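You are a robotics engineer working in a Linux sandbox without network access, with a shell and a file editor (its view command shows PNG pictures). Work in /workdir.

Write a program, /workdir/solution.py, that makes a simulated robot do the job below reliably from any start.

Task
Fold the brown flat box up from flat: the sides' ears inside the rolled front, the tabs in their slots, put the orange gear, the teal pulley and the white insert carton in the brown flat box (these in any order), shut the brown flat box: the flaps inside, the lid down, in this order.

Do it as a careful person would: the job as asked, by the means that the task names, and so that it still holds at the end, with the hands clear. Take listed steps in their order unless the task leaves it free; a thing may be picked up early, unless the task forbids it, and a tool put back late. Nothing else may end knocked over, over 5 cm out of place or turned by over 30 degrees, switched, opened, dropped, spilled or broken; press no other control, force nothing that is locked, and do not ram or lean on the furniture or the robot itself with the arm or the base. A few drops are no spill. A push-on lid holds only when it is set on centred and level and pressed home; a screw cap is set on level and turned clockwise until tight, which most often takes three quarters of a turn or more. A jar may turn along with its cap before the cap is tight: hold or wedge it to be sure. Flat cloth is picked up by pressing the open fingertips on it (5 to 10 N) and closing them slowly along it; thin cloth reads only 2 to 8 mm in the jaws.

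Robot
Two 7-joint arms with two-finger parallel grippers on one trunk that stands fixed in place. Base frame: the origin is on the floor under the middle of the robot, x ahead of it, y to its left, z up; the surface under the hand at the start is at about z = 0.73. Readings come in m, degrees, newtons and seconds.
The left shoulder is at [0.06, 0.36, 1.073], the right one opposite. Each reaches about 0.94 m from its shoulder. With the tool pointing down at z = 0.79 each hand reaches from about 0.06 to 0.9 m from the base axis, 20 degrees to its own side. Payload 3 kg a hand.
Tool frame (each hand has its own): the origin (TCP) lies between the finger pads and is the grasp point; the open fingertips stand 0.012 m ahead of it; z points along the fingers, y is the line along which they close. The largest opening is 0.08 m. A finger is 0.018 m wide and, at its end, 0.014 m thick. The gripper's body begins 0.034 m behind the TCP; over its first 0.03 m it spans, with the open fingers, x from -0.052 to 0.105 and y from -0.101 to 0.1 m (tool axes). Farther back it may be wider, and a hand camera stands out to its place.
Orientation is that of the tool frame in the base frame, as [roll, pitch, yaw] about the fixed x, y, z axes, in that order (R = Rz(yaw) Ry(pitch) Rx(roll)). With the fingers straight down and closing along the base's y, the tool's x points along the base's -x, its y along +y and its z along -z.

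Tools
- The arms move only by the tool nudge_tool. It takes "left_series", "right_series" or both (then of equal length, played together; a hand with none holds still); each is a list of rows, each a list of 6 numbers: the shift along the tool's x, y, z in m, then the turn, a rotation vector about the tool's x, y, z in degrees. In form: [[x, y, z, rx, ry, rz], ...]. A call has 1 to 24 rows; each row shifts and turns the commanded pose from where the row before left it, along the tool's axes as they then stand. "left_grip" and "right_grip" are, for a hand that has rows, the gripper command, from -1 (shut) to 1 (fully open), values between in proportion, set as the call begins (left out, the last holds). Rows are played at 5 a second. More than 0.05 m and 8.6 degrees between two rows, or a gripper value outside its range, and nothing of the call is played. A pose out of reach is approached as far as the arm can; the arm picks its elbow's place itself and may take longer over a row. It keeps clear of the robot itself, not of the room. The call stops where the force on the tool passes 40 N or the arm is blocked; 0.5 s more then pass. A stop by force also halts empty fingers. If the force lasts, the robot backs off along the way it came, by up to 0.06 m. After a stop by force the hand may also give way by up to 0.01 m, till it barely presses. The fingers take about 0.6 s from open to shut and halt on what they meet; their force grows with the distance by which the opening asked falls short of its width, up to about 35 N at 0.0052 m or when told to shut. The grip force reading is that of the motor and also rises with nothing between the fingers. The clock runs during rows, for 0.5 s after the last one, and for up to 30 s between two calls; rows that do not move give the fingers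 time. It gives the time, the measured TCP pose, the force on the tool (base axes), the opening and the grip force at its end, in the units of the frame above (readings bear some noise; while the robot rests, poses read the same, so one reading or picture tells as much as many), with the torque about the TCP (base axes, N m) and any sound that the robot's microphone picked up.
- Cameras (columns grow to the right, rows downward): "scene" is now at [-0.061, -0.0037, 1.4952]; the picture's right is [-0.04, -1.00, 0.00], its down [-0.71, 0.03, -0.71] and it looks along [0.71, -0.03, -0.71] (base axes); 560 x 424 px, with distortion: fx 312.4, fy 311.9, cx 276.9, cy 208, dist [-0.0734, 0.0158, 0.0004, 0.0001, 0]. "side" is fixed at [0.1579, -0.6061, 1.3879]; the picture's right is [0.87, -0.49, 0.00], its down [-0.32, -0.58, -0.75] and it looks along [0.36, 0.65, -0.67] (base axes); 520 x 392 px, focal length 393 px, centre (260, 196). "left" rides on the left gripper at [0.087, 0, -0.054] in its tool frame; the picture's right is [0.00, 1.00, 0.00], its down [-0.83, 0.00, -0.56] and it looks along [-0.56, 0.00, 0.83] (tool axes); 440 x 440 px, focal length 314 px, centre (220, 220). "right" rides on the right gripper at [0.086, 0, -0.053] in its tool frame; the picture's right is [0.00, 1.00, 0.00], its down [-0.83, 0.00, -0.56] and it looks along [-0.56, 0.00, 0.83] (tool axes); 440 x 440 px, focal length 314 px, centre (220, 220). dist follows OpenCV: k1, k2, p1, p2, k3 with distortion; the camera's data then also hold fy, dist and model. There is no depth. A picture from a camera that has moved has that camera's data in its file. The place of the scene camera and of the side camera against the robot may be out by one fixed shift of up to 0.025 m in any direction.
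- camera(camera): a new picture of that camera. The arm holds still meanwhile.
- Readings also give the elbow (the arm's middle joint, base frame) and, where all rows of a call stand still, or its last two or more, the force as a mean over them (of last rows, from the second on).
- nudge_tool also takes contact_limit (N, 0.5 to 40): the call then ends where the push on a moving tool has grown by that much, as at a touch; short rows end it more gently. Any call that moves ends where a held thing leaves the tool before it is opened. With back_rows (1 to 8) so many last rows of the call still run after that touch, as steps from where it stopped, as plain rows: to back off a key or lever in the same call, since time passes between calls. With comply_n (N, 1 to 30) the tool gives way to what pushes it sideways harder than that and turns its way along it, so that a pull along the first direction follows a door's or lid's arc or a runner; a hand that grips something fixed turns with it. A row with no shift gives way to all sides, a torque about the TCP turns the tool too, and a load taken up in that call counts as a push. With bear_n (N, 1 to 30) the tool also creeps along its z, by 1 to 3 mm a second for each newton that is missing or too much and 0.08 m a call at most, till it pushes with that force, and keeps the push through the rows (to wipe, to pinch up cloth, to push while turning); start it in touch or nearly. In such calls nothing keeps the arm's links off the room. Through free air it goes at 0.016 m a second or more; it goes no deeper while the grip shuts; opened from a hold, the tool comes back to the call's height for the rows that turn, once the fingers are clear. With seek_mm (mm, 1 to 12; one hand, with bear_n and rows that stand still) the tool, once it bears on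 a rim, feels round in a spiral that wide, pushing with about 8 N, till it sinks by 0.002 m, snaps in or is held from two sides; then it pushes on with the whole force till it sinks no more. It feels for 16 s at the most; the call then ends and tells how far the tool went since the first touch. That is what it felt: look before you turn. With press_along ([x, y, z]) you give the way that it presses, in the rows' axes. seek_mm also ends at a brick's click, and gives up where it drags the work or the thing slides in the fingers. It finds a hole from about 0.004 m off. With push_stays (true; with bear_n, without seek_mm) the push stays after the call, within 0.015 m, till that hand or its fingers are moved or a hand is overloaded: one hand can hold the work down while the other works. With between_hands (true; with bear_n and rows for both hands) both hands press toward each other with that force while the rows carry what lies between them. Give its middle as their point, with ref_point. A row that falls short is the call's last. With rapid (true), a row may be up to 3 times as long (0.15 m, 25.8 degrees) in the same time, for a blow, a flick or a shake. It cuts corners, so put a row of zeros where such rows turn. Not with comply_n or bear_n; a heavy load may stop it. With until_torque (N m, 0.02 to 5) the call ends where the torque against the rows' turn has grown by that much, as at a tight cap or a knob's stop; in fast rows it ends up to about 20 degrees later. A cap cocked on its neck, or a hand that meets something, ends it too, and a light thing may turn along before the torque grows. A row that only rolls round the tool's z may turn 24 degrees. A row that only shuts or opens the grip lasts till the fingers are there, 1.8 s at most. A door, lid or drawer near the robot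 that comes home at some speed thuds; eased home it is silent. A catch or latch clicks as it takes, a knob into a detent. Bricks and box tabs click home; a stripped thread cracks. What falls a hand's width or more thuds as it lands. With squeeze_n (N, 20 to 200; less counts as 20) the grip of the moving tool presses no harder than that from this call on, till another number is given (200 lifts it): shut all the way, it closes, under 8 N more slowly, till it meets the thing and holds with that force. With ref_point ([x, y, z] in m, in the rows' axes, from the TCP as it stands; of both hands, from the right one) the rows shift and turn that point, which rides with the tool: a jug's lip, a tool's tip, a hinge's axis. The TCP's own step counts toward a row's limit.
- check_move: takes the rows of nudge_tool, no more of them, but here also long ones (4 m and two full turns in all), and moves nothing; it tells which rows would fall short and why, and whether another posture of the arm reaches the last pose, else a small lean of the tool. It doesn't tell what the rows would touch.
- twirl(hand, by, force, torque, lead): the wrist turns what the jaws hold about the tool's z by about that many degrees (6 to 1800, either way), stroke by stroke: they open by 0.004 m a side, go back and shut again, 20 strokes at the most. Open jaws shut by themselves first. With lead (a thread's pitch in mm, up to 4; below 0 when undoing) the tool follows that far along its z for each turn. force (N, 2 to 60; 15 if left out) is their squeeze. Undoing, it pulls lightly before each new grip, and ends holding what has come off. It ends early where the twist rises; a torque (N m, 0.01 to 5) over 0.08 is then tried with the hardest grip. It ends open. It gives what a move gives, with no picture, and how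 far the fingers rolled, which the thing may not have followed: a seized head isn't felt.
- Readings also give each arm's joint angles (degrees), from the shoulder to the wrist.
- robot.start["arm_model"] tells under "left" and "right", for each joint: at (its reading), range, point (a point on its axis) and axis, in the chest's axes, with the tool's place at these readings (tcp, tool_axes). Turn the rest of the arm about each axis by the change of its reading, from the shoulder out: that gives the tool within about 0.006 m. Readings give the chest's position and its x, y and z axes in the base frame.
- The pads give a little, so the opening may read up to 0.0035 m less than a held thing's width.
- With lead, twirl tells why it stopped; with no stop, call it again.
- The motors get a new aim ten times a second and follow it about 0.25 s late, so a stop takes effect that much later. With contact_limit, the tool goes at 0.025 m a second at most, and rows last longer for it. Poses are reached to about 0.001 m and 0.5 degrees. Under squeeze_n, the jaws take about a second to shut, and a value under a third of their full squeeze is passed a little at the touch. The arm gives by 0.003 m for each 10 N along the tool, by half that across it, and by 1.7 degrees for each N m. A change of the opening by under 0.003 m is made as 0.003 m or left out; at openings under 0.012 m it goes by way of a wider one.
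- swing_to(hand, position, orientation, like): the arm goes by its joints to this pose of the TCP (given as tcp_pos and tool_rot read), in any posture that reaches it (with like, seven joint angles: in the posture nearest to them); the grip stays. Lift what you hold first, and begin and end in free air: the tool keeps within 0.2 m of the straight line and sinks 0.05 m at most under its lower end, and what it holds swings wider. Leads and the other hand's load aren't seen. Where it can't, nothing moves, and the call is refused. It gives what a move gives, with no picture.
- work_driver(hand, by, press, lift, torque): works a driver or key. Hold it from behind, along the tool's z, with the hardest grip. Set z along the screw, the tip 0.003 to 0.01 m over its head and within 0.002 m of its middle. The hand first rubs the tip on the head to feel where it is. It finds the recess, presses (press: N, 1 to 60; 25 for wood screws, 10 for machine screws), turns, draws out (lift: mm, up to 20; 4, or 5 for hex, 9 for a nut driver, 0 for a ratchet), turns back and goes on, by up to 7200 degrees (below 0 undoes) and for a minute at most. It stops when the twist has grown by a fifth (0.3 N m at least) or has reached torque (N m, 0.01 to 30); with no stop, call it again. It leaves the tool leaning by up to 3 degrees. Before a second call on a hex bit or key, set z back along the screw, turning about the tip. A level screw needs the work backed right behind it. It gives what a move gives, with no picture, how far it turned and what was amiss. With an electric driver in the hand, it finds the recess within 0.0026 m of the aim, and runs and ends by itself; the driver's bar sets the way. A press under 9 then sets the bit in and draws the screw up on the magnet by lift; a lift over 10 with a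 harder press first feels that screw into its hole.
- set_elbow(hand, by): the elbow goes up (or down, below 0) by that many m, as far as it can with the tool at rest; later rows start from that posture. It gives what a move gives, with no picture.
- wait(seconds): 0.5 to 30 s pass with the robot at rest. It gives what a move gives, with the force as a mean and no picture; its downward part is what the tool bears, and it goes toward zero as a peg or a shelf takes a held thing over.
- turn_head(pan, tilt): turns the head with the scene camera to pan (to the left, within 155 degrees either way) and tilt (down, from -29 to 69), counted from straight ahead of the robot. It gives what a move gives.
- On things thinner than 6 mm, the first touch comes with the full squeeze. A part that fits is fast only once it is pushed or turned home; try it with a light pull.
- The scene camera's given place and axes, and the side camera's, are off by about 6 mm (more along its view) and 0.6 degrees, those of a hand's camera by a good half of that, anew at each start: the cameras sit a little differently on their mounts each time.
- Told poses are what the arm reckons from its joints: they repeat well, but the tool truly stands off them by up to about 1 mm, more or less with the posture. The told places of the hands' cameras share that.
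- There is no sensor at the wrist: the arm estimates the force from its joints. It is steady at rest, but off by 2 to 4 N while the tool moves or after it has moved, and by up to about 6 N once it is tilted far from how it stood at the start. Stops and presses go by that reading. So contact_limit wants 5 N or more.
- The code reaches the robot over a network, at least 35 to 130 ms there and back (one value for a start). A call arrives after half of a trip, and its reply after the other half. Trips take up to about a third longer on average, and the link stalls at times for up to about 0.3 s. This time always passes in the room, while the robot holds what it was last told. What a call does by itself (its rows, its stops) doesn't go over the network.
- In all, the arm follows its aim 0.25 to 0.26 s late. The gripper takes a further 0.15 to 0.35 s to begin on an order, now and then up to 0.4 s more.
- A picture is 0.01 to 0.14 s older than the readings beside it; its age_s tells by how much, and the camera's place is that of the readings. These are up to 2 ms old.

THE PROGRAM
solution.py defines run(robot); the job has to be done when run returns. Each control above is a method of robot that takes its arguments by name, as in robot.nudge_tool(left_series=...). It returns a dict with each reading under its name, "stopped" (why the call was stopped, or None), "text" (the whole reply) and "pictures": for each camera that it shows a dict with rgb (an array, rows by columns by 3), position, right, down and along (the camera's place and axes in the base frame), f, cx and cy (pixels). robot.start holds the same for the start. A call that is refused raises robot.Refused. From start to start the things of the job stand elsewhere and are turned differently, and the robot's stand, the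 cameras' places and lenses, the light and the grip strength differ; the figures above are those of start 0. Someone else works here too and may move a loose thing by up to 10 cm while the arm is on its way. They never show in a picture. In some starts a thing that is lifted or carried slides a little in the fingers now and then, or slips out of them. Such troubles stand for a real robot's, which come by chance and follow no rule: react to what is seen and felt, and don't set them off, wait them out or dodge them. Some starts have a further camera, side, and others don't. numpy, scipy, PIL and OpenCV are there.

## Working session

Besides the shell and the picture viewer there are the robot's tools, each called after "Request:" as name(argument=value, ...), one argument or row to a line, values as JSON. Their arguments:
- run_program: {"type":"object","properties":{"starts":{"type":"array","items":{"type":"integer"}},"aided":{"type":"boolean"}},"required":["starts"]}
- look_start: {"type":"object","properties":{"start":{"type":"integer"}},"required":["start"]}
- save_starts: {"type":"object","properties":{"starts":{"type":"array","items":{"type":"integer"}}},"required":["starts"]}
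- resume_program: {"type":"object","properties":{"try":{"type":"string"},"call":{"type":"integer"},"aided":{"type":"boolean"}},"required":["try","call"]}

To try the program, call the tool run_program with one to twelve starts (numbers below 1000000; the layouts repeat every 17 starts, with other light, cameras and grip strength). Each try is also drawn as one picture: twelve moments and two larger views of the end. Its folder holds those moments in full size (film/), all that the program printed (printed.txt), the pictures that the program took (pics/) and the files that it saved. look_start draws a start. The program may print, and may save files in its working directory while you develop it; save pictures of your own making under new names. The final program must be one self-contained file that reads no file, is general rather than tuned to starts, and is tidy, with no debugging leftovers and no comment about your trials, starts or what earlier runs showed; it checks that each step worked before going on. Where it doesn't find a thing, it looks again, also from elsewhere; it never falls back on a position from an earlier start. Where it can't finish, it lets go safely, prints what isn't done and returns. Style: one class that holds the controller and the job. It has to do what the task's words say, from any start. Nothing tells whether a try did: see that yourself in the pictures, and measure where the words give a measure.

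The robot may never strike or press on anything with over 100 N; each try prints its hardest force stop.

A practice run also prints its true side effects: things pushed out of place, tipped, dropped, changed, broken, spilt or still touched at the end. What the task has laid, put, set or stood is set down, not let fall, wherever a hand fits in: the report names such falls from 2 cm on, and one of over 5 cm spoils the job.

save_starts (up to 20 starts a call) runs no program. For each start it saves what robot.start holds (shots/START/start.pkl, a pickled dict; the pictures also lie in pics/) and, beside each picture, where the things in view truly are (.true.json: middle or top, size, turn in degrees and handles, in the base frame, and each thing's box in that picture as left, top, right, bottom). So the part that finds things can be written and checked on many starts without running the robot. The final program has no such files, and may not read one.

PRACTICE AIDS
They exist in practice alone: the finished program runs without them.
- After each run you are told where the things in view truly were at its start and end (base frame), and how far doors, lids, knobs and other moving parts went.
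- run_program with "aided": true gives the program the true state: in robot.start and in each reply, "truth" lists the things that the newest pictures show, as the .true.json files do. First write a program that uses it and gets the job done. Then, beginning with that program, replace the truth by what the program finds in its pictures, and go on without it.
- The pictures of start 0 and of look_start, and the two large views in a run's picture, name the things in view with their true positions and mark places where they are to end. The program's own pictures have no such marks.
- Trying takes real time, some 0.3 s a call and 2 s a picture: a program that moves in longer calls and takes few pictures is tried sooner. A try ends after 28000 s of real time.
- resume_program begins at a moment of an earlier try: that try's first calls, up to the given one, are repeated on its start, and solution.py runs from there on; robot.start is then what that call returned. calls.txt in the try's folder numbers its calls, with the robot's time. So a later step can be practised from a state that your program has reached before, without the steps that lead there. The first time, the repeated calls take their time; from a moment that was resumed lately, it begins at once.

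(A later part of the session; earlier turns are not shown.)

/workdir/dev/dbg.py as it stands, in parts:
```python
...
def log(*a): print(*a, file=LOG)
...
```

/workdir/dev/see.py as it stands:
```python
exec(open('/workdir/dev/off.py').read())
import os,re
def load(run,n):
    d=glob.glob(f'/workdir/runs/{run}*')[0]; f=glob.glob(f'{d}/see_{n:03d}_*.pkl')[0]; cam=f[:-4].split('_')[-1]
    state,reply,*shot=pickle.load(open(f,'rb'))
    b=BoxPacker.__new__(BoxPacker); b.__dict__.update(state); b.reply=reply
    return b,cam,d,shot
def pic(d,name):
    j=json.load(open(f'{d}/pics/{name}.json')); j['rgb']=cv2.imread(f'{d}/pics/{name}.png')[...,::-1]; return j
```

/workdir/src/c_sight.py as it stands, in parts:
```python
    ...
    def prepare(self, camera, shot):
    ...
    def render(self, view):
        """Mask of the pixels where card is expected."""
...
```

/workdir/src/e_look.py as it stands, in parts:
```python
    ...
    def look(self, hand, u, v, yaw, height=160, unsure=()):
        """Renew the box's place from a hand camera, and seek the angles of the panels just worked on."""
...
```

Request:
run_program(
  starts=[0,10,8,1,2,4],
  aided=true,
)

```text
start 0: the program ran to its end; ended at 822 s after 426 calls; force stops 0; side effects: none; picture: runs/065_start0/film.png
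truly, at the start (base frame, m): brown flat box middle [0.545, -0.053, 0.731], turned 163.0 degrees; orange gear middle [0.502, 0.215, 0.741], turned 60.0 degrees; brown flat box inside top [0.544, -0.054, 0.733], turned 163.0 degrees; teal pulley middle [0.651, 0.23, 0.74], turned 124.0 degrees; white insert carton middle [0.733, 0.132, 0.74], turned -92.0 degrees; brown flat box left back ear middle [0.618, -0.193, 0.731], turned to 0.0 degrees (shut 90.0, open 0.0); brown flat box back wall middle [0.511, -0.16, 0.731], turned to -0.0 degrees (shut 90.0, open 0.0); brown flat box left lid wing middle [0.575, -0.295, 0.731], turned to 0.0 degrees (shut 90.0, open 0.0); brown flat box left side middle [0.652, -0.086, 0.731], turned to 0.0 degrees (shut 90.0, open 0.0); brown flat box right front ear middle [0.471, 0.088, 0.731], turned to -0.0 degrees (shut 90.0, open 0.0); brown flat box lid middle [0.479, -0.262, 0.731], turned to -0.0 degrees (shut 90.0, open 0.0); brown flat box inner wall middle [0.595, 0.109, 0.731], turned to -0.0 degrees (shut 90.0, open 0.0); brown flat box wall top middle [0.587, 0.082, 0.731], turned to -0.0 degrees (shut 90.0, open 0.0); brown flat box right back ear middle [0.404, -0.126, 0.731], turned to 0.0 degrees (shut 90.0, open 0.0); brown flat box front wall middle [0.578, 0.055, 0.731], turned to -0.0 degrees (shut 90.0, open 0.0); brown flat box right lid wing middle [0.381, -0.234, 0.731], turned to 0.0 degrees (shut 90.0, open 0.0)
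truly, at the end (base frame, m): brown flat box middle [0.579, -0.062, 0.731], turned 178.0 degrees; orange gear middle [0.546, -0.089, 0.744], turned 88.0 degrees; brown flat box inside top [0.579, -0.064, 0.733], turned 178.0 degrees; teal pulley middle [0.613, -0.092, 0.743], turned 152.0 degrees; white insert carton middle [0.581, -0.034, 0.743], turned -92.0 degrees; brown flat box lid middle [0.579, -0.069, 0.781], turned to 93.7 degrees (shut 90.0, open 0.0); brown flat box right lid wing middle [0.497, -0.064, 0.761], turned to 92.2 degrees (shut 90.0, open 0.0); brown flat box right side middle [0.492, -0.059, 0.757], turned to 89.5 degrees (shut 90.0, open 0.0); brown flat box wall top middle [0.581, 0.021, 0.783], turned to 79.5 degrees (shut 90.0, open 0.0); brown flat box right back ear middle [0.518, -0.144, 0.757], turned to 89.8 degrees (shut 90.0, open 0.0); brown flat box back wall middle [0.576, -0.15, 0.757], turned to 87.6 degrees (shut 90.0, open 0.0); brown flat box right front ear middle [0.524, 0.023, 0.757], turned to 89.6 degrees (shut 90.0, open 0.0); brown flat box lid flap middle [0.581, 0.013, 0.758], turned to 86.1 degrees (shut 90.0, open 0.0); brown flat box inner wall middle [0.581, 0.018, 0.759], turned to 99.5 degrees (shut 90.0, open 0.0); brown flat box front wall middle [0.581, 0.025, 0.757], turned to 89.5 degrees (shut 90.0, open 0.0); brown flat box left back ear middle [0.634, -0.147, 0.757], turned to 89.8 degrees (shut 90.0, open 0.0)
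truly, parts that move: brown flat box left back ear turns from 90 (shut) to 0 (open) degrees: 0 at the start, -6.7 to 146.4 on the way, 89.8 at the end; brown flat box back wall turns from 90 (shut) to 0 (open) degrees: -0 at the start, -0.8 to 90.5 on the way, 87.6 at the end; brown flat box left lid wing turns from 90 (shut) to 0 (open) degrees: 0 at the start, 0 to 155.3 on the way, 91.6 at the end; brown flat box left side turns from 90 (shut) to 0 (open) degrees: 0 at the start, 0 to 139 on the way, 89.5 at the end; brown flat box right front ear turns from 90 (shut) to 0 (open) degrees: -0 at the start, -11.2 to 146.7 on the way, 89.6 at the end; brown flat box lid turns from 90 (shut) to 0 (open) degrees: -0 at the start, -0 to 93.7 on the way, 93.7 at the end; brown flat box inner wall turns from 90 (shut) to 0 (open) degrees: -0 at the start, -0 to 125.4 on the way, 99.5 at the end; brown flat box wall top turns from 90 (shut) to 0 (open) degrees: -0 at the start, -0.1 to 80.6 on the way, 79.5 at the end

start 10: the program ran to its end; ended at 940 s after 494 calls; force stops 0; side effects: none; picture: runs/065_start10/film.png
truly, at the start (base frame, m): brown flat box middle [0.707, -0.135, 0.731], turned 174.0 degrees; orange gear middle [0.564, 0.077, 0.741], turned -82.0 degrees; brown flat box inside top [0.707, -0.137, 0.733], turned 174.0 degrees; teal pulley middle [0.685, 0.159, 0.74], turned 19.0 degrees; white insert carton middle [0.802, 0.125, 0.74], turned -83.0 degrees; brown flat box right back ear middle [0.583, -0.234, 0.731], turned to 0.0 degrees (shut 90.0, open 0.0); brown flat box right side middle [0.595, -0.123, 0.731], turned to 0.0 degrees (shut 90.0, open 0.0); brown flat box right lid wing middle [0.582, -0.345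, 0.731], turned to 0.0 degrees (shut 90.0, open 0.0); brown flat box right front ear middle [0.608, -0.011, 0.731], turned to -0.0 degrees (shut 90.0, open 0.0); brown flat box back wall middle [0.695, -0.247, 0.731], turned to -0.0 degrees (shut 90.0, open 0.0); brown flat box inner wall middle [0.725, 0.033, 0.731], turned to -0.0 degrees (shut 90.0, open 0.0); brown flat box lid middle [0.683, -0.353, 0.731], turned to 0.0 degrees (shut 90.0, open 0.0); brown flat box wall top middle [0.722, 0.005, 0.731], turned to -0.0 degrees (shut 90.0, open 0.0); brown flat box front wall middle [0.719, -0.024, 0.731], turned to -0.0 degrees (shut 90.0, open 0.0)
truly, at the end (base frame, m): brown flat box middle [0.665, 0.027, 0.731], turned -180.0 degrees; orange gear middle [0.633, -0.004, 0.744], turned -33.0 degrees; brown flat box inside top [0.665, 0.025, 0.733], turned -180.0 degrees; teal pulley middle [0.703, -0.004, 0.743], turned 49.0 degrees; white insert carton middle [0.668, 0.053, 0.743], turned -92.0 degrees; brown flat box lid middle [0.665, 0.02, 0.781], turned to 93.7 degrees (shut 90.0, open 0.0); brown flat box right lid wing middle [0.584, 0.023, 0.761], turned to 92.8 degrees (shut 90.0, open 0.0); brown flat box right side middle [0.578, 0.027, 0.757], turned to 89.6 degrees (shut 90.0, open 0.0); brown flat box wall top middle [0.664, 0.111, 0.783], turned to 80.5 degrees (shut 90.0, open 0.0); brown flat box right back ear middle [0.607, -0.056, 0.757], turned to 89.4 degrees (shut 90.0, open 0.0); brown flat box back wall middle [0.665, -0.061, 0.757], turned to 87.6 degrees (shut 90.0, open 0.0); brown flat box right front ear middle [0.607, 0.11, 0.757], turned to 89.6 degrees (shut 90.0, open 0.0); brown flat box lid flap middle [0.664, 0.102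, 0.758], turned to 86.1 degrees (shut 90.0, open 0.0); brown flat box inner wall middle [0.664, 0.107, 0.758], turned to 98.6 degrees (shut 90.0, open 0.0); brown flat box front wall middle [0.664, 0.114, 0.757], turned to 89.5 degrees (shut 90.0, open 0.0); brown flat box left back ear middle [0.723, -0.056, 0.757], turned to 89.7 degrees (shut 90.0, open 0.0)
truly, parts that move: brown flat box right back ear turns from 90 (shut) to 0 (open) degrees: 0 at the start, -9.3 to 145.3 on the way, 89.4 at the end; brown flat box right side turns from 90 (shut) to 0 (open) degrees: 0 at the start, 0 to 140.5 on the way, 89.6 at the end; brown flat box right lid wing turns from 90 (shut) to 0 (open) degrees: 0 at the start, 0 to 157.1 on the way, 92.8 at the end; brown flat box right front ear turns from 90 (shut) to 0 (open) degrees: -0 at the start, -9.1 to 145.2 on the way, 89.6 at the end; brown flat box back wall turns from 90 (shut) to 0 (open) degrees: -0 at the start, -1 to 90.5 on the way, 87.6 at the end; brown flat box inner wall turns from 90 (shut) to 0 (open) degrees: -0 at the start, -0 to 122.7 on the way, 98.6 at the end; brown flat box lid turns from 90 (shut) to 0 (open) degrees: 0 at the start, -0.6 to 93.7 on the way, 93.7 at the end; brown flat box wall top turns from 90 (shut) to 0 (open) degrees: -0 at the start, -0.2 to 81.2 on the way, 80.5 at the end

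start 8: the program ran to its end; ended at 817 s after 427 calls; force stops 0; side effects: none; picture: runs/065_start8/film.png
truly, at the start (base frame, m): brown flat box middle [0.546, -0.118, 0.731], turned 173.0 degrees; orange gear middle [0.477, 0.177, 0.741], turned 77.0 degrees; brown flat box inside top [0.545, -0.12, 0.733], turned 173.0 degrees; teal pulley middle [0.699, 0.102, 0.74], turned 79.0 degrees; white insert carton middle [0.78, 0.073, 0.74], turned -104.0 degrees; brown flat box back wall middle [0.532, -0.23, 0.731], turned to -0.0 degrees (shut 90.0, open 0.0); brown flat box right side middle [0.434, -0.105, 0.731], turned to 0.0 degrees (shut 90.0, open 0.0); brown flat box right back ear middle [0.421, -0.215, 0.731], turned to 0.0 degrees (shut 90.0, open 0.0); brown flat box left side middle [0.657, -0.132, 0.731], turned to 0.0 degrees (shut 90.0, open 0.0); brown flat box front wall middle [0.559, -0.007, 0.731], turned to -0.0 degrees (shut 90.0, open 0.0); brown flat box left back ear middle [0.643, -0.243, 0.731], turned to 0.0 degrees (shut 90.0, open 0.0); brown flat box right front ear middle [0.448, 0.007, 0.731], turned to -0.0 degrees (shut 90.0, open 0.0); brown flat box wall top middle [0.563, 0.022, 0.731], turned to -0.0 degrees (shut 90.0, open 0.0); brown flat box lid middle [0.519, -0.336, 0.731], turned to 0.0 degrees (shut 90.0, open 0.0); brown flat box right lid wing middle [0.417, -0.327, 0.731], turned to 0.0 degrees (shut 90.0, open 0.0); brown flat box inner wall middle [0.566, 0.05, 0.731], turned to -0.0 degrees (shut 90.0, open 0.0)
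truly, at the end (base frame, m): brown flat box middle [0.544, -0.104, 0.731], turned 174.0 degrees; orange gear middle [0.509, -0.129, 0.744], turned 101.0 degrees; brown flat box inside top [0.544, -0.105, 0.733], turned 174.0 degrees; teal pulley middle [0.574, -0.137, 0.743], turned 102.0 degrees; white insert carton middle [0.547, -0.075, 0.743], turned -96.0 degrees; brown flat box lid middle [0.544, -0.111, 0.781], turned to 93.3 degrees (shut 90.0, open 0.0); brown flat box right lid wing middle [0.463, -0.099, 0.761], turned to 92.7 degrees (shut 90.0, open 0.0); brown flat box right side middle [0.458, -0.094, 0.757], turned to 89.4 degrees (shut 90.0, open 0.0); brown flat box wall top middle [0.553, -0.02, 0.783], turned to 80.0 degrees (shut 90.0, open 0.0); brown flat box right back ear middle [0.478, -0.18, 0.757], turned to 89.7 degrees (shut 90.0, open 0.0); brown flat box back wall middle [0.535, -0.191, 0.757], turned to 87.6 degrees (shut 90.0, open 0.0); brown flat box right front ear middle [0.496, -0.014, 0.757], turned to 89.6 degrees (shut 90.0, open 0.0); brown flat box lid flap middle [0.552, -0.029, 0.759], turned to 86.4 degrees (shut 90.0, open 0.0); brown flat box inner wall middle [0.553, -0.024, 0.759], turned to 99.0 degrees (shut 90.0, open 0.0); brown flat box front wall middle [0.554, -0.017, 0.757], turned to 89.5 degrees (shut 90.0, open 0.0); brown flat box left lid wing middle [0.625, -0.116, 0.761], turned to 91.8 degrees (shut 90.0, open 0.0)
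truly, parts that move: brown flat box back wall turns from 90 (shut) to 0 (open) degrees: -0 at the start, -0.8 to 90.5 on the way, 87.6 at the end; brown flat box right side turns from 90 (shut) to 0 (open) degrees: 0 at the start, 0 to 140.6 on the way, 89.4 at the end; brown flat box right back ear turns from 90 (shut) to 0 (open) degrees: 0 at the start, -9.6 to 146.2 on the way, 89.7 at the end; brown flat box left side turns from 90 (shut) to 0 (open) degrees: 0 at the start, 0 to 138.6 on the way, 89.4 at the end; brown flat box front wall turns from 90 (shut) to 0 (open) degrees: -0 at the start, -0.7 to 91.9 on the way, 89.5 at the end; brown flat box left back ear turns from 90 (shut) to 0 (open) degrees: 0 at the start, -6 to 145.9 on the way, 89.7 at the end; brown flat box right front ear turns from 90 (shut) to 0 (open) degrees: -0 at the start, -9.4 to 145.5 on the way, 89.6 at the end; brown flat box wall top turns from 90 (shut) to 0 (open) degrees: -0 at the start, -0.1 to 80.7 on the way, 80 at the end

start 1: the program ran to its end; ended at 847 s after 445 calls; force stops 0; side effects: none; picture: runs/065_start1/film.png
truly, at the start (base frame, m): brown flat box middle [0.62, -0.158, 0.731], turned -145.0 degrees; orange gear middle [0.499, 0.086, 0.741], turned 84.0 degrees; brown flat box inside top [0.621, -0.159, 0.733], turned -145.0 degrees; teal pulley middle [0.592, 0.116, 0.74], turned 136.0 degrees; white insert carton middle [0.673, 0.108, 0.74], turned -111.0 degrees; brown flat box right side middle [0.528, -0.222, 0.731], turned to 0.0 degrees (shut 90.0, open 0.0); brown flat box right front ear middle [0.464, -0.129, 0.731], turned to -0.0 degrees (shut 90.0, open 0.0); brown flat box right back ear middle [0.592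, -0.313, 0.731], turned to 0.0 degrees (shut 90.0, open 0.0); brown flat box front wall middle [0.556, -0.065, 0.731], turned to -0.0 degrees (shut 90.0, open 0.0); brown flat box wall top middle [0.539, -0.042, 0.731], turned to -0.0 degrees (shut 90.0, open 0.0); brown flat box inner wall middle [0.523, -0.018, 0.731], turned to -0.0 degrees (shut 90.0, open 0.0); brown flat box back wall middle [0.684, -0.25, 0.731], turned to -0.0 degrees (shut 90.0, open 0.0); brown flat box left front ear middle [0.648, -0.001, 0.731], turned to -0.0 degrees (shut 90.0, open 0.0); brown flat box left side middle [0.712, -0.093, 0.731], turned to 0.0 degrees (shut 90.0, open 0.0); brown flat box right lid wing middle [0.664, -0.398, 0.731], turned to 0.0 degrees (shut 90.0, open 0.0); brown flat box left back ear middle [0.776, -0.185, 0.731], turned to 0.0 degrees (shut 90.0, open 0.0)
truly, at the end (base frame, m): brown flat box middle [0.568, -0.073, 0.731], turned -179.0 degrees; orange gear middle [0.537, -0.102, 0.744], turned 115.0 degrees; brown flat box inside top [0.568, -0.075, 0.733], turned -179.0 degrees; teal pulley middle [0.602, -0.1, 0.743], turned 167.0 degrees; white insert carton middle [0.568, -0.045, 0.743], turned -88.0 degrees; brown flat box lid middle [0.569, -0.08, 0.782], turned to 93.0 degrees (shut 90.0, open 0.0); brown flat box right lid wing middle [0.487, -0.078, 0.762], turned to 92.7 degrees (shut 90.0, open 0.0); brown flat box right side middle [0.482, -0.075, 0.757], turned to 89.5 degrees (shut 90.0, open 0.0); brown flat box wall top middle [0.567, 0.01, 0.783], turned to 80.4 degrees (shut 90.0, open 0.0); brown flat box right back ear middle [0.512, -0.158, 0.757], turned to 89.4 degrees (shut 90.0, open 0.0); brown flat box back wall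 middle [0.57, -0.161, 0.757], turned to 87.6 degrees (shut 90.0, open 0.0); brown flat box right front ear middle [0.51, 0.009, 0.757], turned to 89.6 degrees (shut 90.0, open 0.0); brown flat box lid flap middle [0.567, 0.002, 0.76], turned to 86.7 degrees (shut 90.0, open 0.0); brown flat box inner wall middle [0.567, 0.007, 0.758], turned to 98.6 degrees (shut 90.0, open 0.0); brown flat box front wall middle [0.567, 0.014, 0.757], turned to 89.5 degrees (shut 90.0, open 0.0); brown flat box left lid wing middle [0.65, -0.076, 0.762], turned to 91.7 degrees (shut 90.0, open 0.0)
truly, parts that move: brown flat box right side turns from 90 (shut) to 0 (open) degrees: 0 at the start, 0 to 140.8 on the way, 89.5 at the end; brown flat box right front ear turns from 90 (shut) to 0 (open) degrees: -0 at the start, -9.7 to 144.5 on the way, 89.6 at the end; brown flat box right back ear turns from 90 (shut) to 0 (open) degrees: 0 at the start, -9.9 to 144.2 on the way, 89.4 at the end; brown flat box front wall turns from 90 (shut) to 0 (open) degrees: -0 at the start, -0.2 to 91.9 on the way, 89.5 at the end; brown flat box wall top turns from 90 (shut) to 0 (open) degrees: -0 at the start, -0.2 to 81.3 on the way, 80.4 at the end; brown flat box inner wall turns from 90 (shut) to 0 (open) degrees: -0 at the start, -0 to 122.7 on the way, 98.6 at the end; brown flat box back wall turns from 90 (shut) to 0 (open) degrees: -0 at the start, -0.5 to 90.5 on the way, 87.6 at the end; brown flat box left front ear turns from 90 (shut) to 0 (open) degrees: -0 at the start, -6.7 to 145.4 on the way, 89.6 at the end

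start 2: the program ran to its end; ended at 777 s after 431 calls; force stops 2, the hardest at 40 N; side effects: parts box lid is still touched; picture: runs/065_start2/film.png
truly, at the start (base frame, m): brown flat box middle [0.66, -0.072, 0.731], turned -168.0 degrees; orange gear middle [0.536, 0.185, 0.741], turned 68.0 degrees; brown flat box inside top [0.661, -0.074, 0.733], turned -168.0 degrees; teal pulley middle [0.641, 0.248, 0.74], turned 120.0 degrees; white insert carton middle [0.786, 0.248, 0.74], turned -97.0 degrees; brown flat box right side middle [0.551, -0.095, 0.731], turned to 0.0 degrees (shut 90.0, open 0.0); brown flat box right back ear middle [0.574, -0.204, 0.731], turned to 0.0 degrees (shut 90.0, open 0.0); brown flat box inner wall middle [0.626, 0.094, 0.731], turned to -0.0 degrees (shut 90.0, open 0.0); brown flat box right front ear middle [0.528, 0.015, 0.731], turned to -0.0 degrees (shut 90.0, open 0.0); brown flat box wall top middle [0.631, 0.066, 0.731], turned to -0.0 degrees (shut 90.0, open 0.0); brown flat box back wall middle [0.683, -0.182, 0.731], turned to -0.0 degrees (shut 90.0, open 0.0); brown flat box right lid wing middle [0.606, -0.311, 0.731], turned to 0.0 degrees (shut 90.0, open 0.0); brown flat box front wall middle [0.637, 0.038, 0.731], turned to -0.0 degrees (shut 90.0, open 0.0); brown flat box lid middle [0.705, -0.286, 0.731], turned to 0.0 degrees (shut 90.0, open 0.0); brown flat box left front ear middle [0.747, 0.061, 0.731], turned to -0.0 degrees (shut 90.0, open 0.0); brown flat box left side middle [0.77, -0.049, 0.731], turned to 0.0 degrees (shut 90.0, open 0.0)
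truly, at the end (base frame, m): brown flat box middle [0.626, -0.032, 0.732], turned -180.0 degrees; orange gear middle [0.593, -0.061, 0.744], turned 98.0 degrees; brown flat box inside top [0.626, -0.033, 0.733], turned -180.0 degrees; teal pulley middle [0.661, -0.061, 0.743], turned 149.0 degrees; white insert carton middle [0.625, -0.007, 0.743], turned -90.0 degrees; brown flat box back wall middle [0.626, -0.144, 0.731], turned to -0.1 degrees (shut 90.0, open 0.0); brown flat box lid middle [0.627, -0.251, 0.731], turned to 0.1 degrees (shut 90.0, open 0.0); brown flat box right back ear middle [0.568, -0.117, 0.757], turned to 85.5 degrees (shut 90.0, open 0.0); brown flat box left back ear middle [0.685, -0.117, 0.758], turned to 85.7 degrees (shut 90.0, open 0.0); brown flat box right lid wing middle [0.546, -0.254, 0.751], turned to 93.6 degrees (shut 90.0, open 0.0); brown flat box left lid wing middle [0.728, -0.254, 0.732], turned to 0.4 degrees (shut 90.0, open 0.0); brown flat box lid flap middle [0.627, -0.353, 0.732], turned to 0.0 degrees (shut 90.0, open 0.0); brown flat box right side middle [0.539, -0.032, 0.757], turned to 89.6 degrees (shut 90.0, open 0.0); brown flat box left side middle [0.713, -0.031, 0.757], turned to 88.7 degrees (shut 90.0, open 0.0); brown flat box inner wall middle [0.626, 0.048, 0.758], turned to 98.3 degrees (shut 90.0, open 0.0); brown flat box wall top middle [0.626, 0.052, 0.783], turned to 80.8 degrees (shut 90.0, open 0.0)
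truly, parts that move: brown flat box right side turns from 90 (shut) to 0 (open) degrees: 0 at the start, 0 to 139.9 on the way, 89.6 at the end; brown flat box right back ear turns from 90 (shut) to 0 (open) degrees: 0 at the start, -8.1 to 145.1 on the way, 85.5 at the end; brown flat box inner wall turns from 90 (shut) to 0 (open) degrees: -0 at the start, -0.8 to 110.9 on the way, 98.3 at the end; brown flat box right front ear turns from 90 (shut) to 0 (open) degrees: -0 at the start, -7.9 to 147.3 on the way, 89.6 at the end; brown flat box wall top turns from 90 (shut) to 0 (open) degrees: -0 at the start, -0.1 to 97.2 on the way, 80.8 at the end; brown flat box back wall turns from 90 (shut) to 0 (open) degrees: -0 at the start, -3.4 to 1.2 on the way, -0.1 at the end; brown flat box right lid wing turns from 90 (shut) to 0 (open) degrees: 0 at the start, 0 to 156.7 on the way, 93.6 at the end; brown flat box front wall turns from 90 (shut) to 0 (open) degrees: -0 at the start, -0.1 to 91.7 on the way, 89.5 at the end
Trouble: stopped in row 17 (left hand): the force on the tool passed its limit at 40 N (the readings are from after the stop); the commanded pose is now the measured one
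Trouble: stopped in row 4 (left hand): the force on the tool passed its limit at 40 N (the readings are from after the stop); the commanded pose is now the measured one

start 4: the program ran to its end; ended at 836 s after 439 calls; force stops 0; side effects: none; picture: runs/065_start4/film.png
truly, at the start (base frame, m): brown flat box middle [0.642, -0.148, 0.731], turned 143.0 degrees; orange gear middle [0.51, 0.114, 0.741], turned 45.0 degrees; brown flat box inside top [0.641, -0.15, 0.733], turned 143.0 degrees; teal pulley middle [0.62, 0.102, 0.74], turned -52.0 degrees; white insert carton middle [0.747, 0.083, 0.74], turned -101.0 degrees; brown flat box lid middle [0.511, -0.324, 0.731], turned to 0.0 degrees (shut 90.0, open 0.0); brown flat box back wall middle [0.575, -0.238, 0.731], turned to -0.0 degrees (shut 90.0, open 0.0); brown flat box left lid wing middle [0.591, -0.388, 0.731], turned to 0.0 degrees (shut 90.0, open 0.0); brown flat box right lid wing middle [0.428, -0.266, 0.731], turned to 0.0 degrees (shut 90.0, open 0.0); brown flat box lid flap middle [0.45, -0.406, 0.731], turned to 0.0 degrees (shut 90.0, open 0.0); brown flat box left back ear middle [0.665, -0.305, 0.731], turned to 0.0 degrees (shut 90.0, open 0.0); brown flat box right back ear middle [0.486, -0.171, 0.731], turned to 0.0 degrees (shut 90.0, open 0.0); brown flat box right front ear middle [0.619, 0.009, 0.731], turned to -0.0 degrees (shut 90.0, open 0.0); brown flat box left side middle [0.732, -0.215, 0.731], turned to 0.0 degrees (shut 90.0, open 0.0); brown flat box right side middle [0.552, -0.081, 0.731], turned to 0.0 degrees (shut 90.0, open 0.0); brown flat box inner wall middle [0.743, -0.012, 0.731], turned to -0.0 degrees (shut 90.0, open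 0.0)
truly, at the end (base frame, m): brown flat box middle [0.572, -0.075, 0.731], turned 180.0 degrees; orange gear middle [0.541, -0.102, 0.744], turned 75.0 degrees; brown flat box inside top [0.572, -0.077, 0.733], turned 180.0 degrees; teal pulley middle [0.608, -0.102, 0.743], turned -24.0 degrees; white insert carton middle [0.572, -0.045, 0.743], turned -91.0 degrees; brown flat box lid middle [0.572, -0.082, 0.782], turned to 93.0 degrees (shut 90.0, open 0.0); brown flat box right lid wing middle [0.491, -0.079, 0.762], turned to 92.4 degrees (shut 90.0, open 0.0); brown flat box right side middle [0.485, -0.075, 0.757], turned to 89.5 degrees (shut 90.0, open 0.0); brown flat box wall top middle [0.573, 0.008, 0.783], turned to 79.9 degrees (shut 90.0, open 0.0); brown flat box right back ear middle [0.513, -0.158, 0.757], turned to 89.4 degrees (shut 90.0, open 0.0); brown flat box back wall middle [0.572, -0.163, 0.757], turned to 87.6 degrees (shut 90.0, open 0.0); brown flat box right front ear middle [0.515, 0.009, 0.757], turned to 89.6 degrees (shut 90.0, open 0.0); brown flat box lid flap middle [0.573, 0.0, 0.76], turned to 86.7 degrees (shut 90.0, open 0.0); brown flat box inner wall middle [0.573, 0.005, 0.759], turned to 99.2 degrees (shut 90.0, open 0.0); brown flat box front wall middle [0.573, 0.012, 0.757], turned to 89.5 degrees (shut 90.0, open 0.0); brown flat box left lid wing middle [0.654, -0.08, 0.762], turned to 91.6 degrees (shut 90.0, open 0.0)
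truly, parts that move: brown flat box lid turns from 90 (shut) to 0 (open) degrees: 0 at the start, -0.6 to 93.1 on the way, 93 at the end; brown flat box back wall turns from 90 (shut) to 0 (open) degrees: -0 at the start, -1.2 to 90.5 on the way, 87.6 at the end; brown flat box left lid wing turns from 90 (shut) to 0 (open) degrees: 0 at the start, 0 to 155.3 on the way, 91.6 at the end; brown flat box right lid wing turns from 90 (shut) to 0 (open) degrees: 0 at the start, 0 to 156.3 on the way, 92.4 at the end; brown flat box lid flap turns from 90 (shut) to 0 (open) degrees: 0 at the start, 0 to 113.3 on the way, 86.7 at the end; brown flat box left back ear turns from 90 (shut) to 0 (open) degrees: 0 at the start, -7.3 to 145.8 on the way, 89.6 at the end; brown flat box right back ear turns from 90 (shut) to 0 (open) degrees: 0 at the start, -10.1 to 143.8 on the way, 89.4 at the end; brown flat box right front ear turns from 90 (shut) to 0 (open) degrees: -0 at the start, -9.9 to 147.8 on the way, 89.6 at the end
```

```bash
cd /workdir; cat > dev/ov.sh <<'E'
#!/bin/bash
for d in /workdir/runs/$1*; do echo "== ${d##*/}"; grep -E "STOP|TROUBLE|FAILED|GIVE|END|SHORT|heard|shut |swing|Error|look.* 0\.[0-7][0-9]* \[" $d/log.txt | grep -v "left the tool" | cut -c1-${2:-200}; done
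E
chmod +x dev/ov.sh; dev/ov.sh 065; python3 dev/clr.py 065 25
```

```text
== 065_start0
   heard 231 click, click
   shut 93.7
END 426 t 821 err [-0.9 -3.9  0.5] LI 68/94 nw 91/92 ns 90/90 RI 84/80 nbe 86/90 BA 117/88 nfe 90/90 FL 85/86 iw 96/100 FR 90/90 fbe 86/90
== 065_start1
   look 207 l 0.74 0.45 [ 593.5 -175.6   -0.4] err [ 1.5 -2.6  0.6] iw 37/28 RI 0/8 FR 31/31
   heard 233 click, click
   look 442 r 0.8 0.78 [569.3 -78.5   1.3] err [ 1.3 -5.5  0.3] LI 70/93 RI 84/80 BA 113/88
   shut 93.0
END 445 t 846 err [ 1.3 -5.5  0.3] LI 70/93 nw 92/93 ns 90/90 RI 84/80 nbe 86/89 BA 113/88 nfe 90/90 FL 85/87 iw 96/99 FR 90/90 fw 93/92
== 065_start10
   FAILED 194
   look 220 l 0.77 0.5 [ 618.1 -168.9   -0.8] err [ 1.1 -1.9  0.2] iw 29/16 RI 0/11 FR 35/35
   heard 251 click, click
   FAILED 425
   look 491 r 0.63 0.61 [664.6  20.7   0.6] err [-0.4 -6.3  0.6] LI 70/94 BA 113/88 fbe 86/90
   shut 93.7
END 494 t 939 err [-0.4 -6.3  0.6] LI 70/94 nw 91/93 ns 90/90 RI 84/80 nbe 86/89 BA 113/88 nfe 90/90 FL 85/86 iw 96/99 FR 90/90 fbe 86/90
== 065_start2
   STOP 43 stopped in row 17 (left hand): the force on the tool passed its limit at 40 N (the readings are from after the [23.4 22.1  7.4] [-0.2 -1.4  2.2] [-91.5 -32.7  18.5] [-0.4 -0.6 -0.4]
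   TROUBLE 43 stopped in row 17 (left hand): the force on the tool passed its limit at 40 N (t
   STOP 67 stopped in row 4 (left hand): the force on the tool passed its limit at 40 N (the readings are from after the  [24.  21.2  7.3] [ 1.6 -0.8 -1.1] [-94.9 -32.7   4.9] [ 0.  -0.7  2. ]
   look 251 l 0.69 0.59 [658.2 -70.2  -2.3] err [-1.8  0.8 -0.3] iw 38/1 RI 0/34 FR 28/28
   heard 294 click, click
   FAILED 410
   FAILED 420
   FAILED 430
GIVE UP
END 431 t 777 err [-0.4  0.6 -0.1] BA 0/-0 LI 0/0 nbe 86/86 fbe 86/86 nw 64/94 fw 0/0 FL 0/0 ns 90/90 fs 90/89 iw 96/98 RI 84/81
== 065_start4
   look 209 l 0.75 0.75 [ 574.  -169.6   -2.3] err [ 1.   0.4 -0.3] iw 37/30 RI 0/7
   heard 226 click, click
   shut 93.0
END 439 t 836 err [ 0.  -2.8 -0.6] LI 66/93 nw 93/92 ns 90/90 RI 84/80 nbe 86/89 BA 120/88 nfe 90/90 FL 85/87 iw 96/99 FR 90/90 fw 93/92
== 065_start8
   look 186 l 0.79 0.44 [ 544.2 -118.7   -6.6] err [ 0.2 -1.7  0.4] iw 38/32 RI 0/4 FR 29/30
   heard 215 click, click
   shut 93.3
END 427 t 817 err [-0.8 -4.8  0.5] LI 70/93 nw 93/93 ns 90/89 RI 84/80 nbe 86/90 BA 113/88 nfe 90/90 FL 85/86 iw 96/99 FR 90/90 fw 93/92
065_start0 11:5 hand-hand@199 19:15 hand-hand@312 20:16 hand-hand@340 21:2 hand-hand@375
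065_start1 11:8 hand-hand@203 19:18 hand-hand@331 20:14 hand-hand@359 21:3 hand-hand@394
065_start10 11:6 hand-hand@216 19:17 hand-hand@358 20:13 hand-hand@386 21:1 hand-hand@439
065_start2 11:8 hand-hand@248 19:14 hand-hand@398
065_start4 11:6 hand-hand@198 19:14 hand-hand@323 20:16 hand-hand@351 21:2 hand-hand@388
065_start8 11:7 hand-hand@182 19:16 hand-hand@312 20:16 hand-hand@340 21:1 hand-hand@376
```

```bash
cd /workdir; grep -v spot runs/065_start2/log.txt | cut -c1-170 | awk '/^2 the/,/^4 the/'; grep -v spot runs/065_start2/log.txt | cut -c1-170 | awk '/^11 the/,/^13 the/'; grep -v spot runs/065_start2/log.txt | cut -c1-170 | awk '/^18 the/,/END/'; echo; cut -c1-170 runs/065_start10/log.txt | awk '/^11 the/,/^12 the/;/^18 the/,/^22/'
```

```text
2 the blank brought within reach call 29 t 63
   plan [660.7 -71.1  11.4] -> [650. -70.   0.] edge 448
   look 36 r 1.0 [660.6 -70.2  11.3] err [-0.4  1.8 -0.7] 
   STOP 43 stopped in row 17 (left hand): the force on the tool passed its limit at 40 N (the readings are from after the [23.4 22.1  7.4] [-0.2 -1.4  2.2] [-91.5 -32.7  
   TROUBLE 43 stopped in row 17 (left hand): the force on the tool passed its limit at 40 N (t
   plan [664.5 -67.7  13. ] -> [650. -70.   0.] edge 448
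   look 60 r 0.99 [664.1 -67.1  12.9] err [-0.9  0.9 -0.1] 
   STOP 67 stopped in row 4 (left hand): the force on the tool passed its limit at 40 N (the readings are from after the  [24.  21.2  7.3] [ 1.6 -0.8 -1.1] [-94.9 -32.7  
   plan [667.1 -66.   13.8] -> [650. -70.   0.] edge 448
   look 85 r 0.98 [666.8 -65.3  13.6] err [-0.2  1.7 -0.4] 
   look 102 r 0.96 [667.4 -64.6  14.4] err [-1.6  1.4 -0.6] ns 31/29
   look 116 r 0.35 0.98 [662.2 -71.3  -1.1] err [-0.8  0.7 -0.1] ns 50/51
   plan [662.2 -71.3  -1.1] -> None edge 448
3 the near side raised call 117 t 212
4 the far side raised call 117 t 212
11 the front raised call 212 t 413
   look 227 l 0.89 [657.9 -69.8  -2.2] err [-2.1  1.2 -0.2] 
   look 244 l 0.88 [658.5 -69.2  -2.2] err [-1.5  1.8 -0.2] iw 24/1
   look 251 l 0.69 0.59 [658.2 -70.2  -2.3] err [-1.8  0.8 -0.3] iw 38/1 RI 0/34 FR 28/28
12 the front rolled over and its tabs in their slots call 251 t 478
   look 260 l 0.89 [660.7 -69.7  -2.2] err [ 0.7  1.3 -0.2] iw 38/1 RI 0/34
   STOP 270 stopped in row 4 (left hand): the held thing left the tool; the commanded pose is now the measured one [ 0.2 78.1 25.6] [ 1.7  1.  -0.6] [  -2.1 -186.     5.2
   heard 294 click, click
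   look 299 l 0.84 [660.4 -66.9  -1.8] err [ 0.4  1.1 -0.8] 
13 the things found again call 299 t 564
18 the box placed for shutting call 375 t 669
   plan [624.6 -32.7  -0.7] -> None edge 448
19 the near flap bent call 375 t 669
   look 383 r 0.95 [626.6 -32.   -0.6] err [-0.4 -0.  -0.6] 
   look 402 r 0.86 [626.  -31.3  -0.1] err [-0.   0.7 -0.1] nw 33/29
   look 410 r 0.81 [625.9 -30.9  -0.1] err [-0.1  1.1 -0.1] nw 64/92
   FAILED 410
   look 412 r 0.82 [625.5 -31.   -0.1] err [-0.5  1.  -0.1] nw 64/92
   look 420 r 0.81 [626.  -31.5  -0.2] err [-0.   0.5 -0.2] nw 60/93
   FAILED 420
   look 422 r 0.81 [625.8 -31.4  -0.2] err [-0.2  0.6 -0.2] nw 64/93
   look 430 r 0.82 [625.6 -31.4  -0.1] err [-0.4  0.6 -0.1] nw 64/94
   FAILED 430
GIVE UP
END 431 t 777 err [-0.4  0.6 -0.1] BA 0/-0 LI 0/0 nbe 86/86 fbe 86/86 nw 64/94 fw 0/0 FL 0/0 ns 90/90 fs 90/89 iw 96/98 RI 84/81

11 the front raised call 164 t 336
   look 178 l 0.89 [ 616.6 -168.6   -0.8] err [-0.4 -1.6  0.2] 
   look 194 l 0.89 [ 617.1 -168.5   -0.8] err [ 0.1 -1.5  0.2] 
   FAILED 194
   look 197 l 0.91 [ 616.5 -168.3   -0.8] err [-0.5 -1.3  0.2] 
   look 213 l 0.84 [ 617.7 -168.1   -0.9] err [ 0.7 -1.1  0.1] iw 25/14
   look 220 l 0.77 0.5 [ 618.1 -168.9   -0.8] err [ 1.1 -1.9  0.2] iw 29/16 RI 0/11 FR 35/35
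12 the front rolled over and its tabs in their slots call 220 t 428
18 the box placed for shutting call 324 t 596
   plan [607.4 -69.8  -0.1] -> [665.  15.   0.] edge 498
   look 327 r 1.0 [607.9 -70.5   0.2] err [ 2.9 -2.5  0.2] RI 84/80
   look 336 r 0.81 [667.2  15.1   0.1] err [ 2.2 -1.9  0.1] RI 84/80
19 the near flap bent call 337 t 620
   look 345 r 0.93 [664.9  15.    0.3] err [-0.1 -2.   0.3] RI 84/80
   look 362 r 0.9 [664.4  15.    0.7] err [-0.6 -2.   0.7] nw 33/30 RI 84/80
   look 370 r 0.9 [664.5  15.    0.7] err [-0.5 -2.   0.7] nw 93/93 RI 84/80
20 the far flap bent call 370 t 681
   look 372 r 0.9 [664.1  14.8   0.7] err [-0.9 -2.2  0.7] RI 84/80
   look 390 r 0.89 [665.1  14.8  -0.1] err [-0.9 -2.2  0.9] fw 28/30 RI 84/80
   look 398 r 0.87 [665.3  15.6  -0.1] err [-0.7 -1.4  0.9] fw 92/91 RI 84/80
21 the front flap bent call 398 t 734
   look 409 r 0.9 [665.2  16.8   0. ] err [-0.8 -2.2  0. ] RI 84/80
   look 425 r 0.9 [665.8  16.6  -0. ] err [-0.2 -2.4 -0. ] FL 0/0 RI 84/80
   FAILED 425
   look 428 r 0.89 [665.6  16.6  -0. ] err [-0.4 -2.4 -0. ] FL 1/0 RI 84/80
   look 443 r 0.87 [665.3  17.2   0.1] err [-0.7 -1.8  0.1] FL 20/21 RI 84/80
   look 451 r 0.82 [664.9  18.6   0.1] err [-1.1 -0.4  0.1] FL 54/57 RI 84/80
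22 the lid raised call 451 t 825
```

View /workdir/runs/065_start2/film.png

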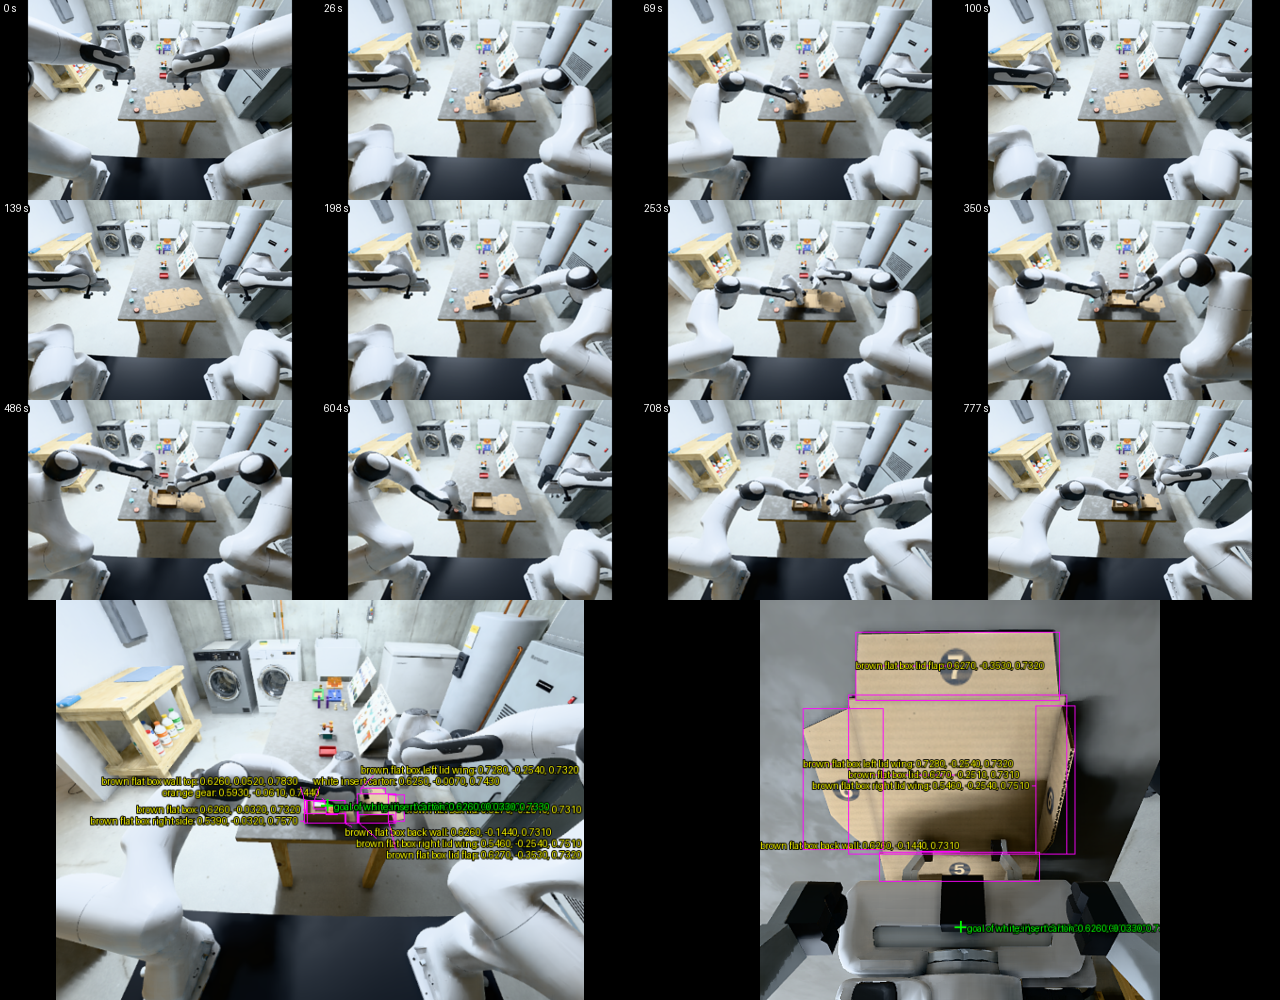

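```bash
cd /workdir; cat >> dev/see.py <<'E'
def views(run):
    d=glob.glob(f'/workdir/runs/{run}*')[0]
    S=sorted(glob.glob(d+'/see_*.pkl')); P=sorted(f[:-4] for f in os.listdir(d+'/pics') if f.endswith('.png') and not f.startswith('000'))
    out={}
    for cam in ('left','right'):
        s=[f for f in S if cam in f]; p=[f for f in P if cam in f]
        for a,b in zip(s[::-1],p[::-1]): out[int(a.split('see_')[1][:3])]=b
    return dict(sorted(out.items()))
def get(run,n):
    b,cam,d,_=load(run,n); sh=pic(d,views(run)[n]); return b,b.prepare(cam,sh),sh
def draw(b,v):
    im=v['rgb'].copy(); m=b.render(v); im[cv2.morphologyEx(m,cv2.MORPH_GRADIENT,np.ones((2,2)))>0]=(0,255,0); return im
E
python3 - <<'E'
exec(open('dev/see.py').read())
rows=[]
for run,n in (('065_start2',410),('064_start0',253),('065_start10',491),('065_start10',336)):
    b,v,sh=get(run,n)
    g=lambda x:np.dstack([np.clip(x*255,0,255).astype(np.uint8)]*3)
    rows.append(np.vstack([draw(b,v)[:300],g(v['tint'][...,0]/0.7)[:300],g((v['tint'][...,1])/0.35)[:300]]))
cv2.imwrite('/tmp/a.png',cv2.resize(np.hstack(rows)[...,::-1],None,fx=.8,fy=.8,interpolation=cv2.INTER_AREA))
E
```

```text
(no output)
```

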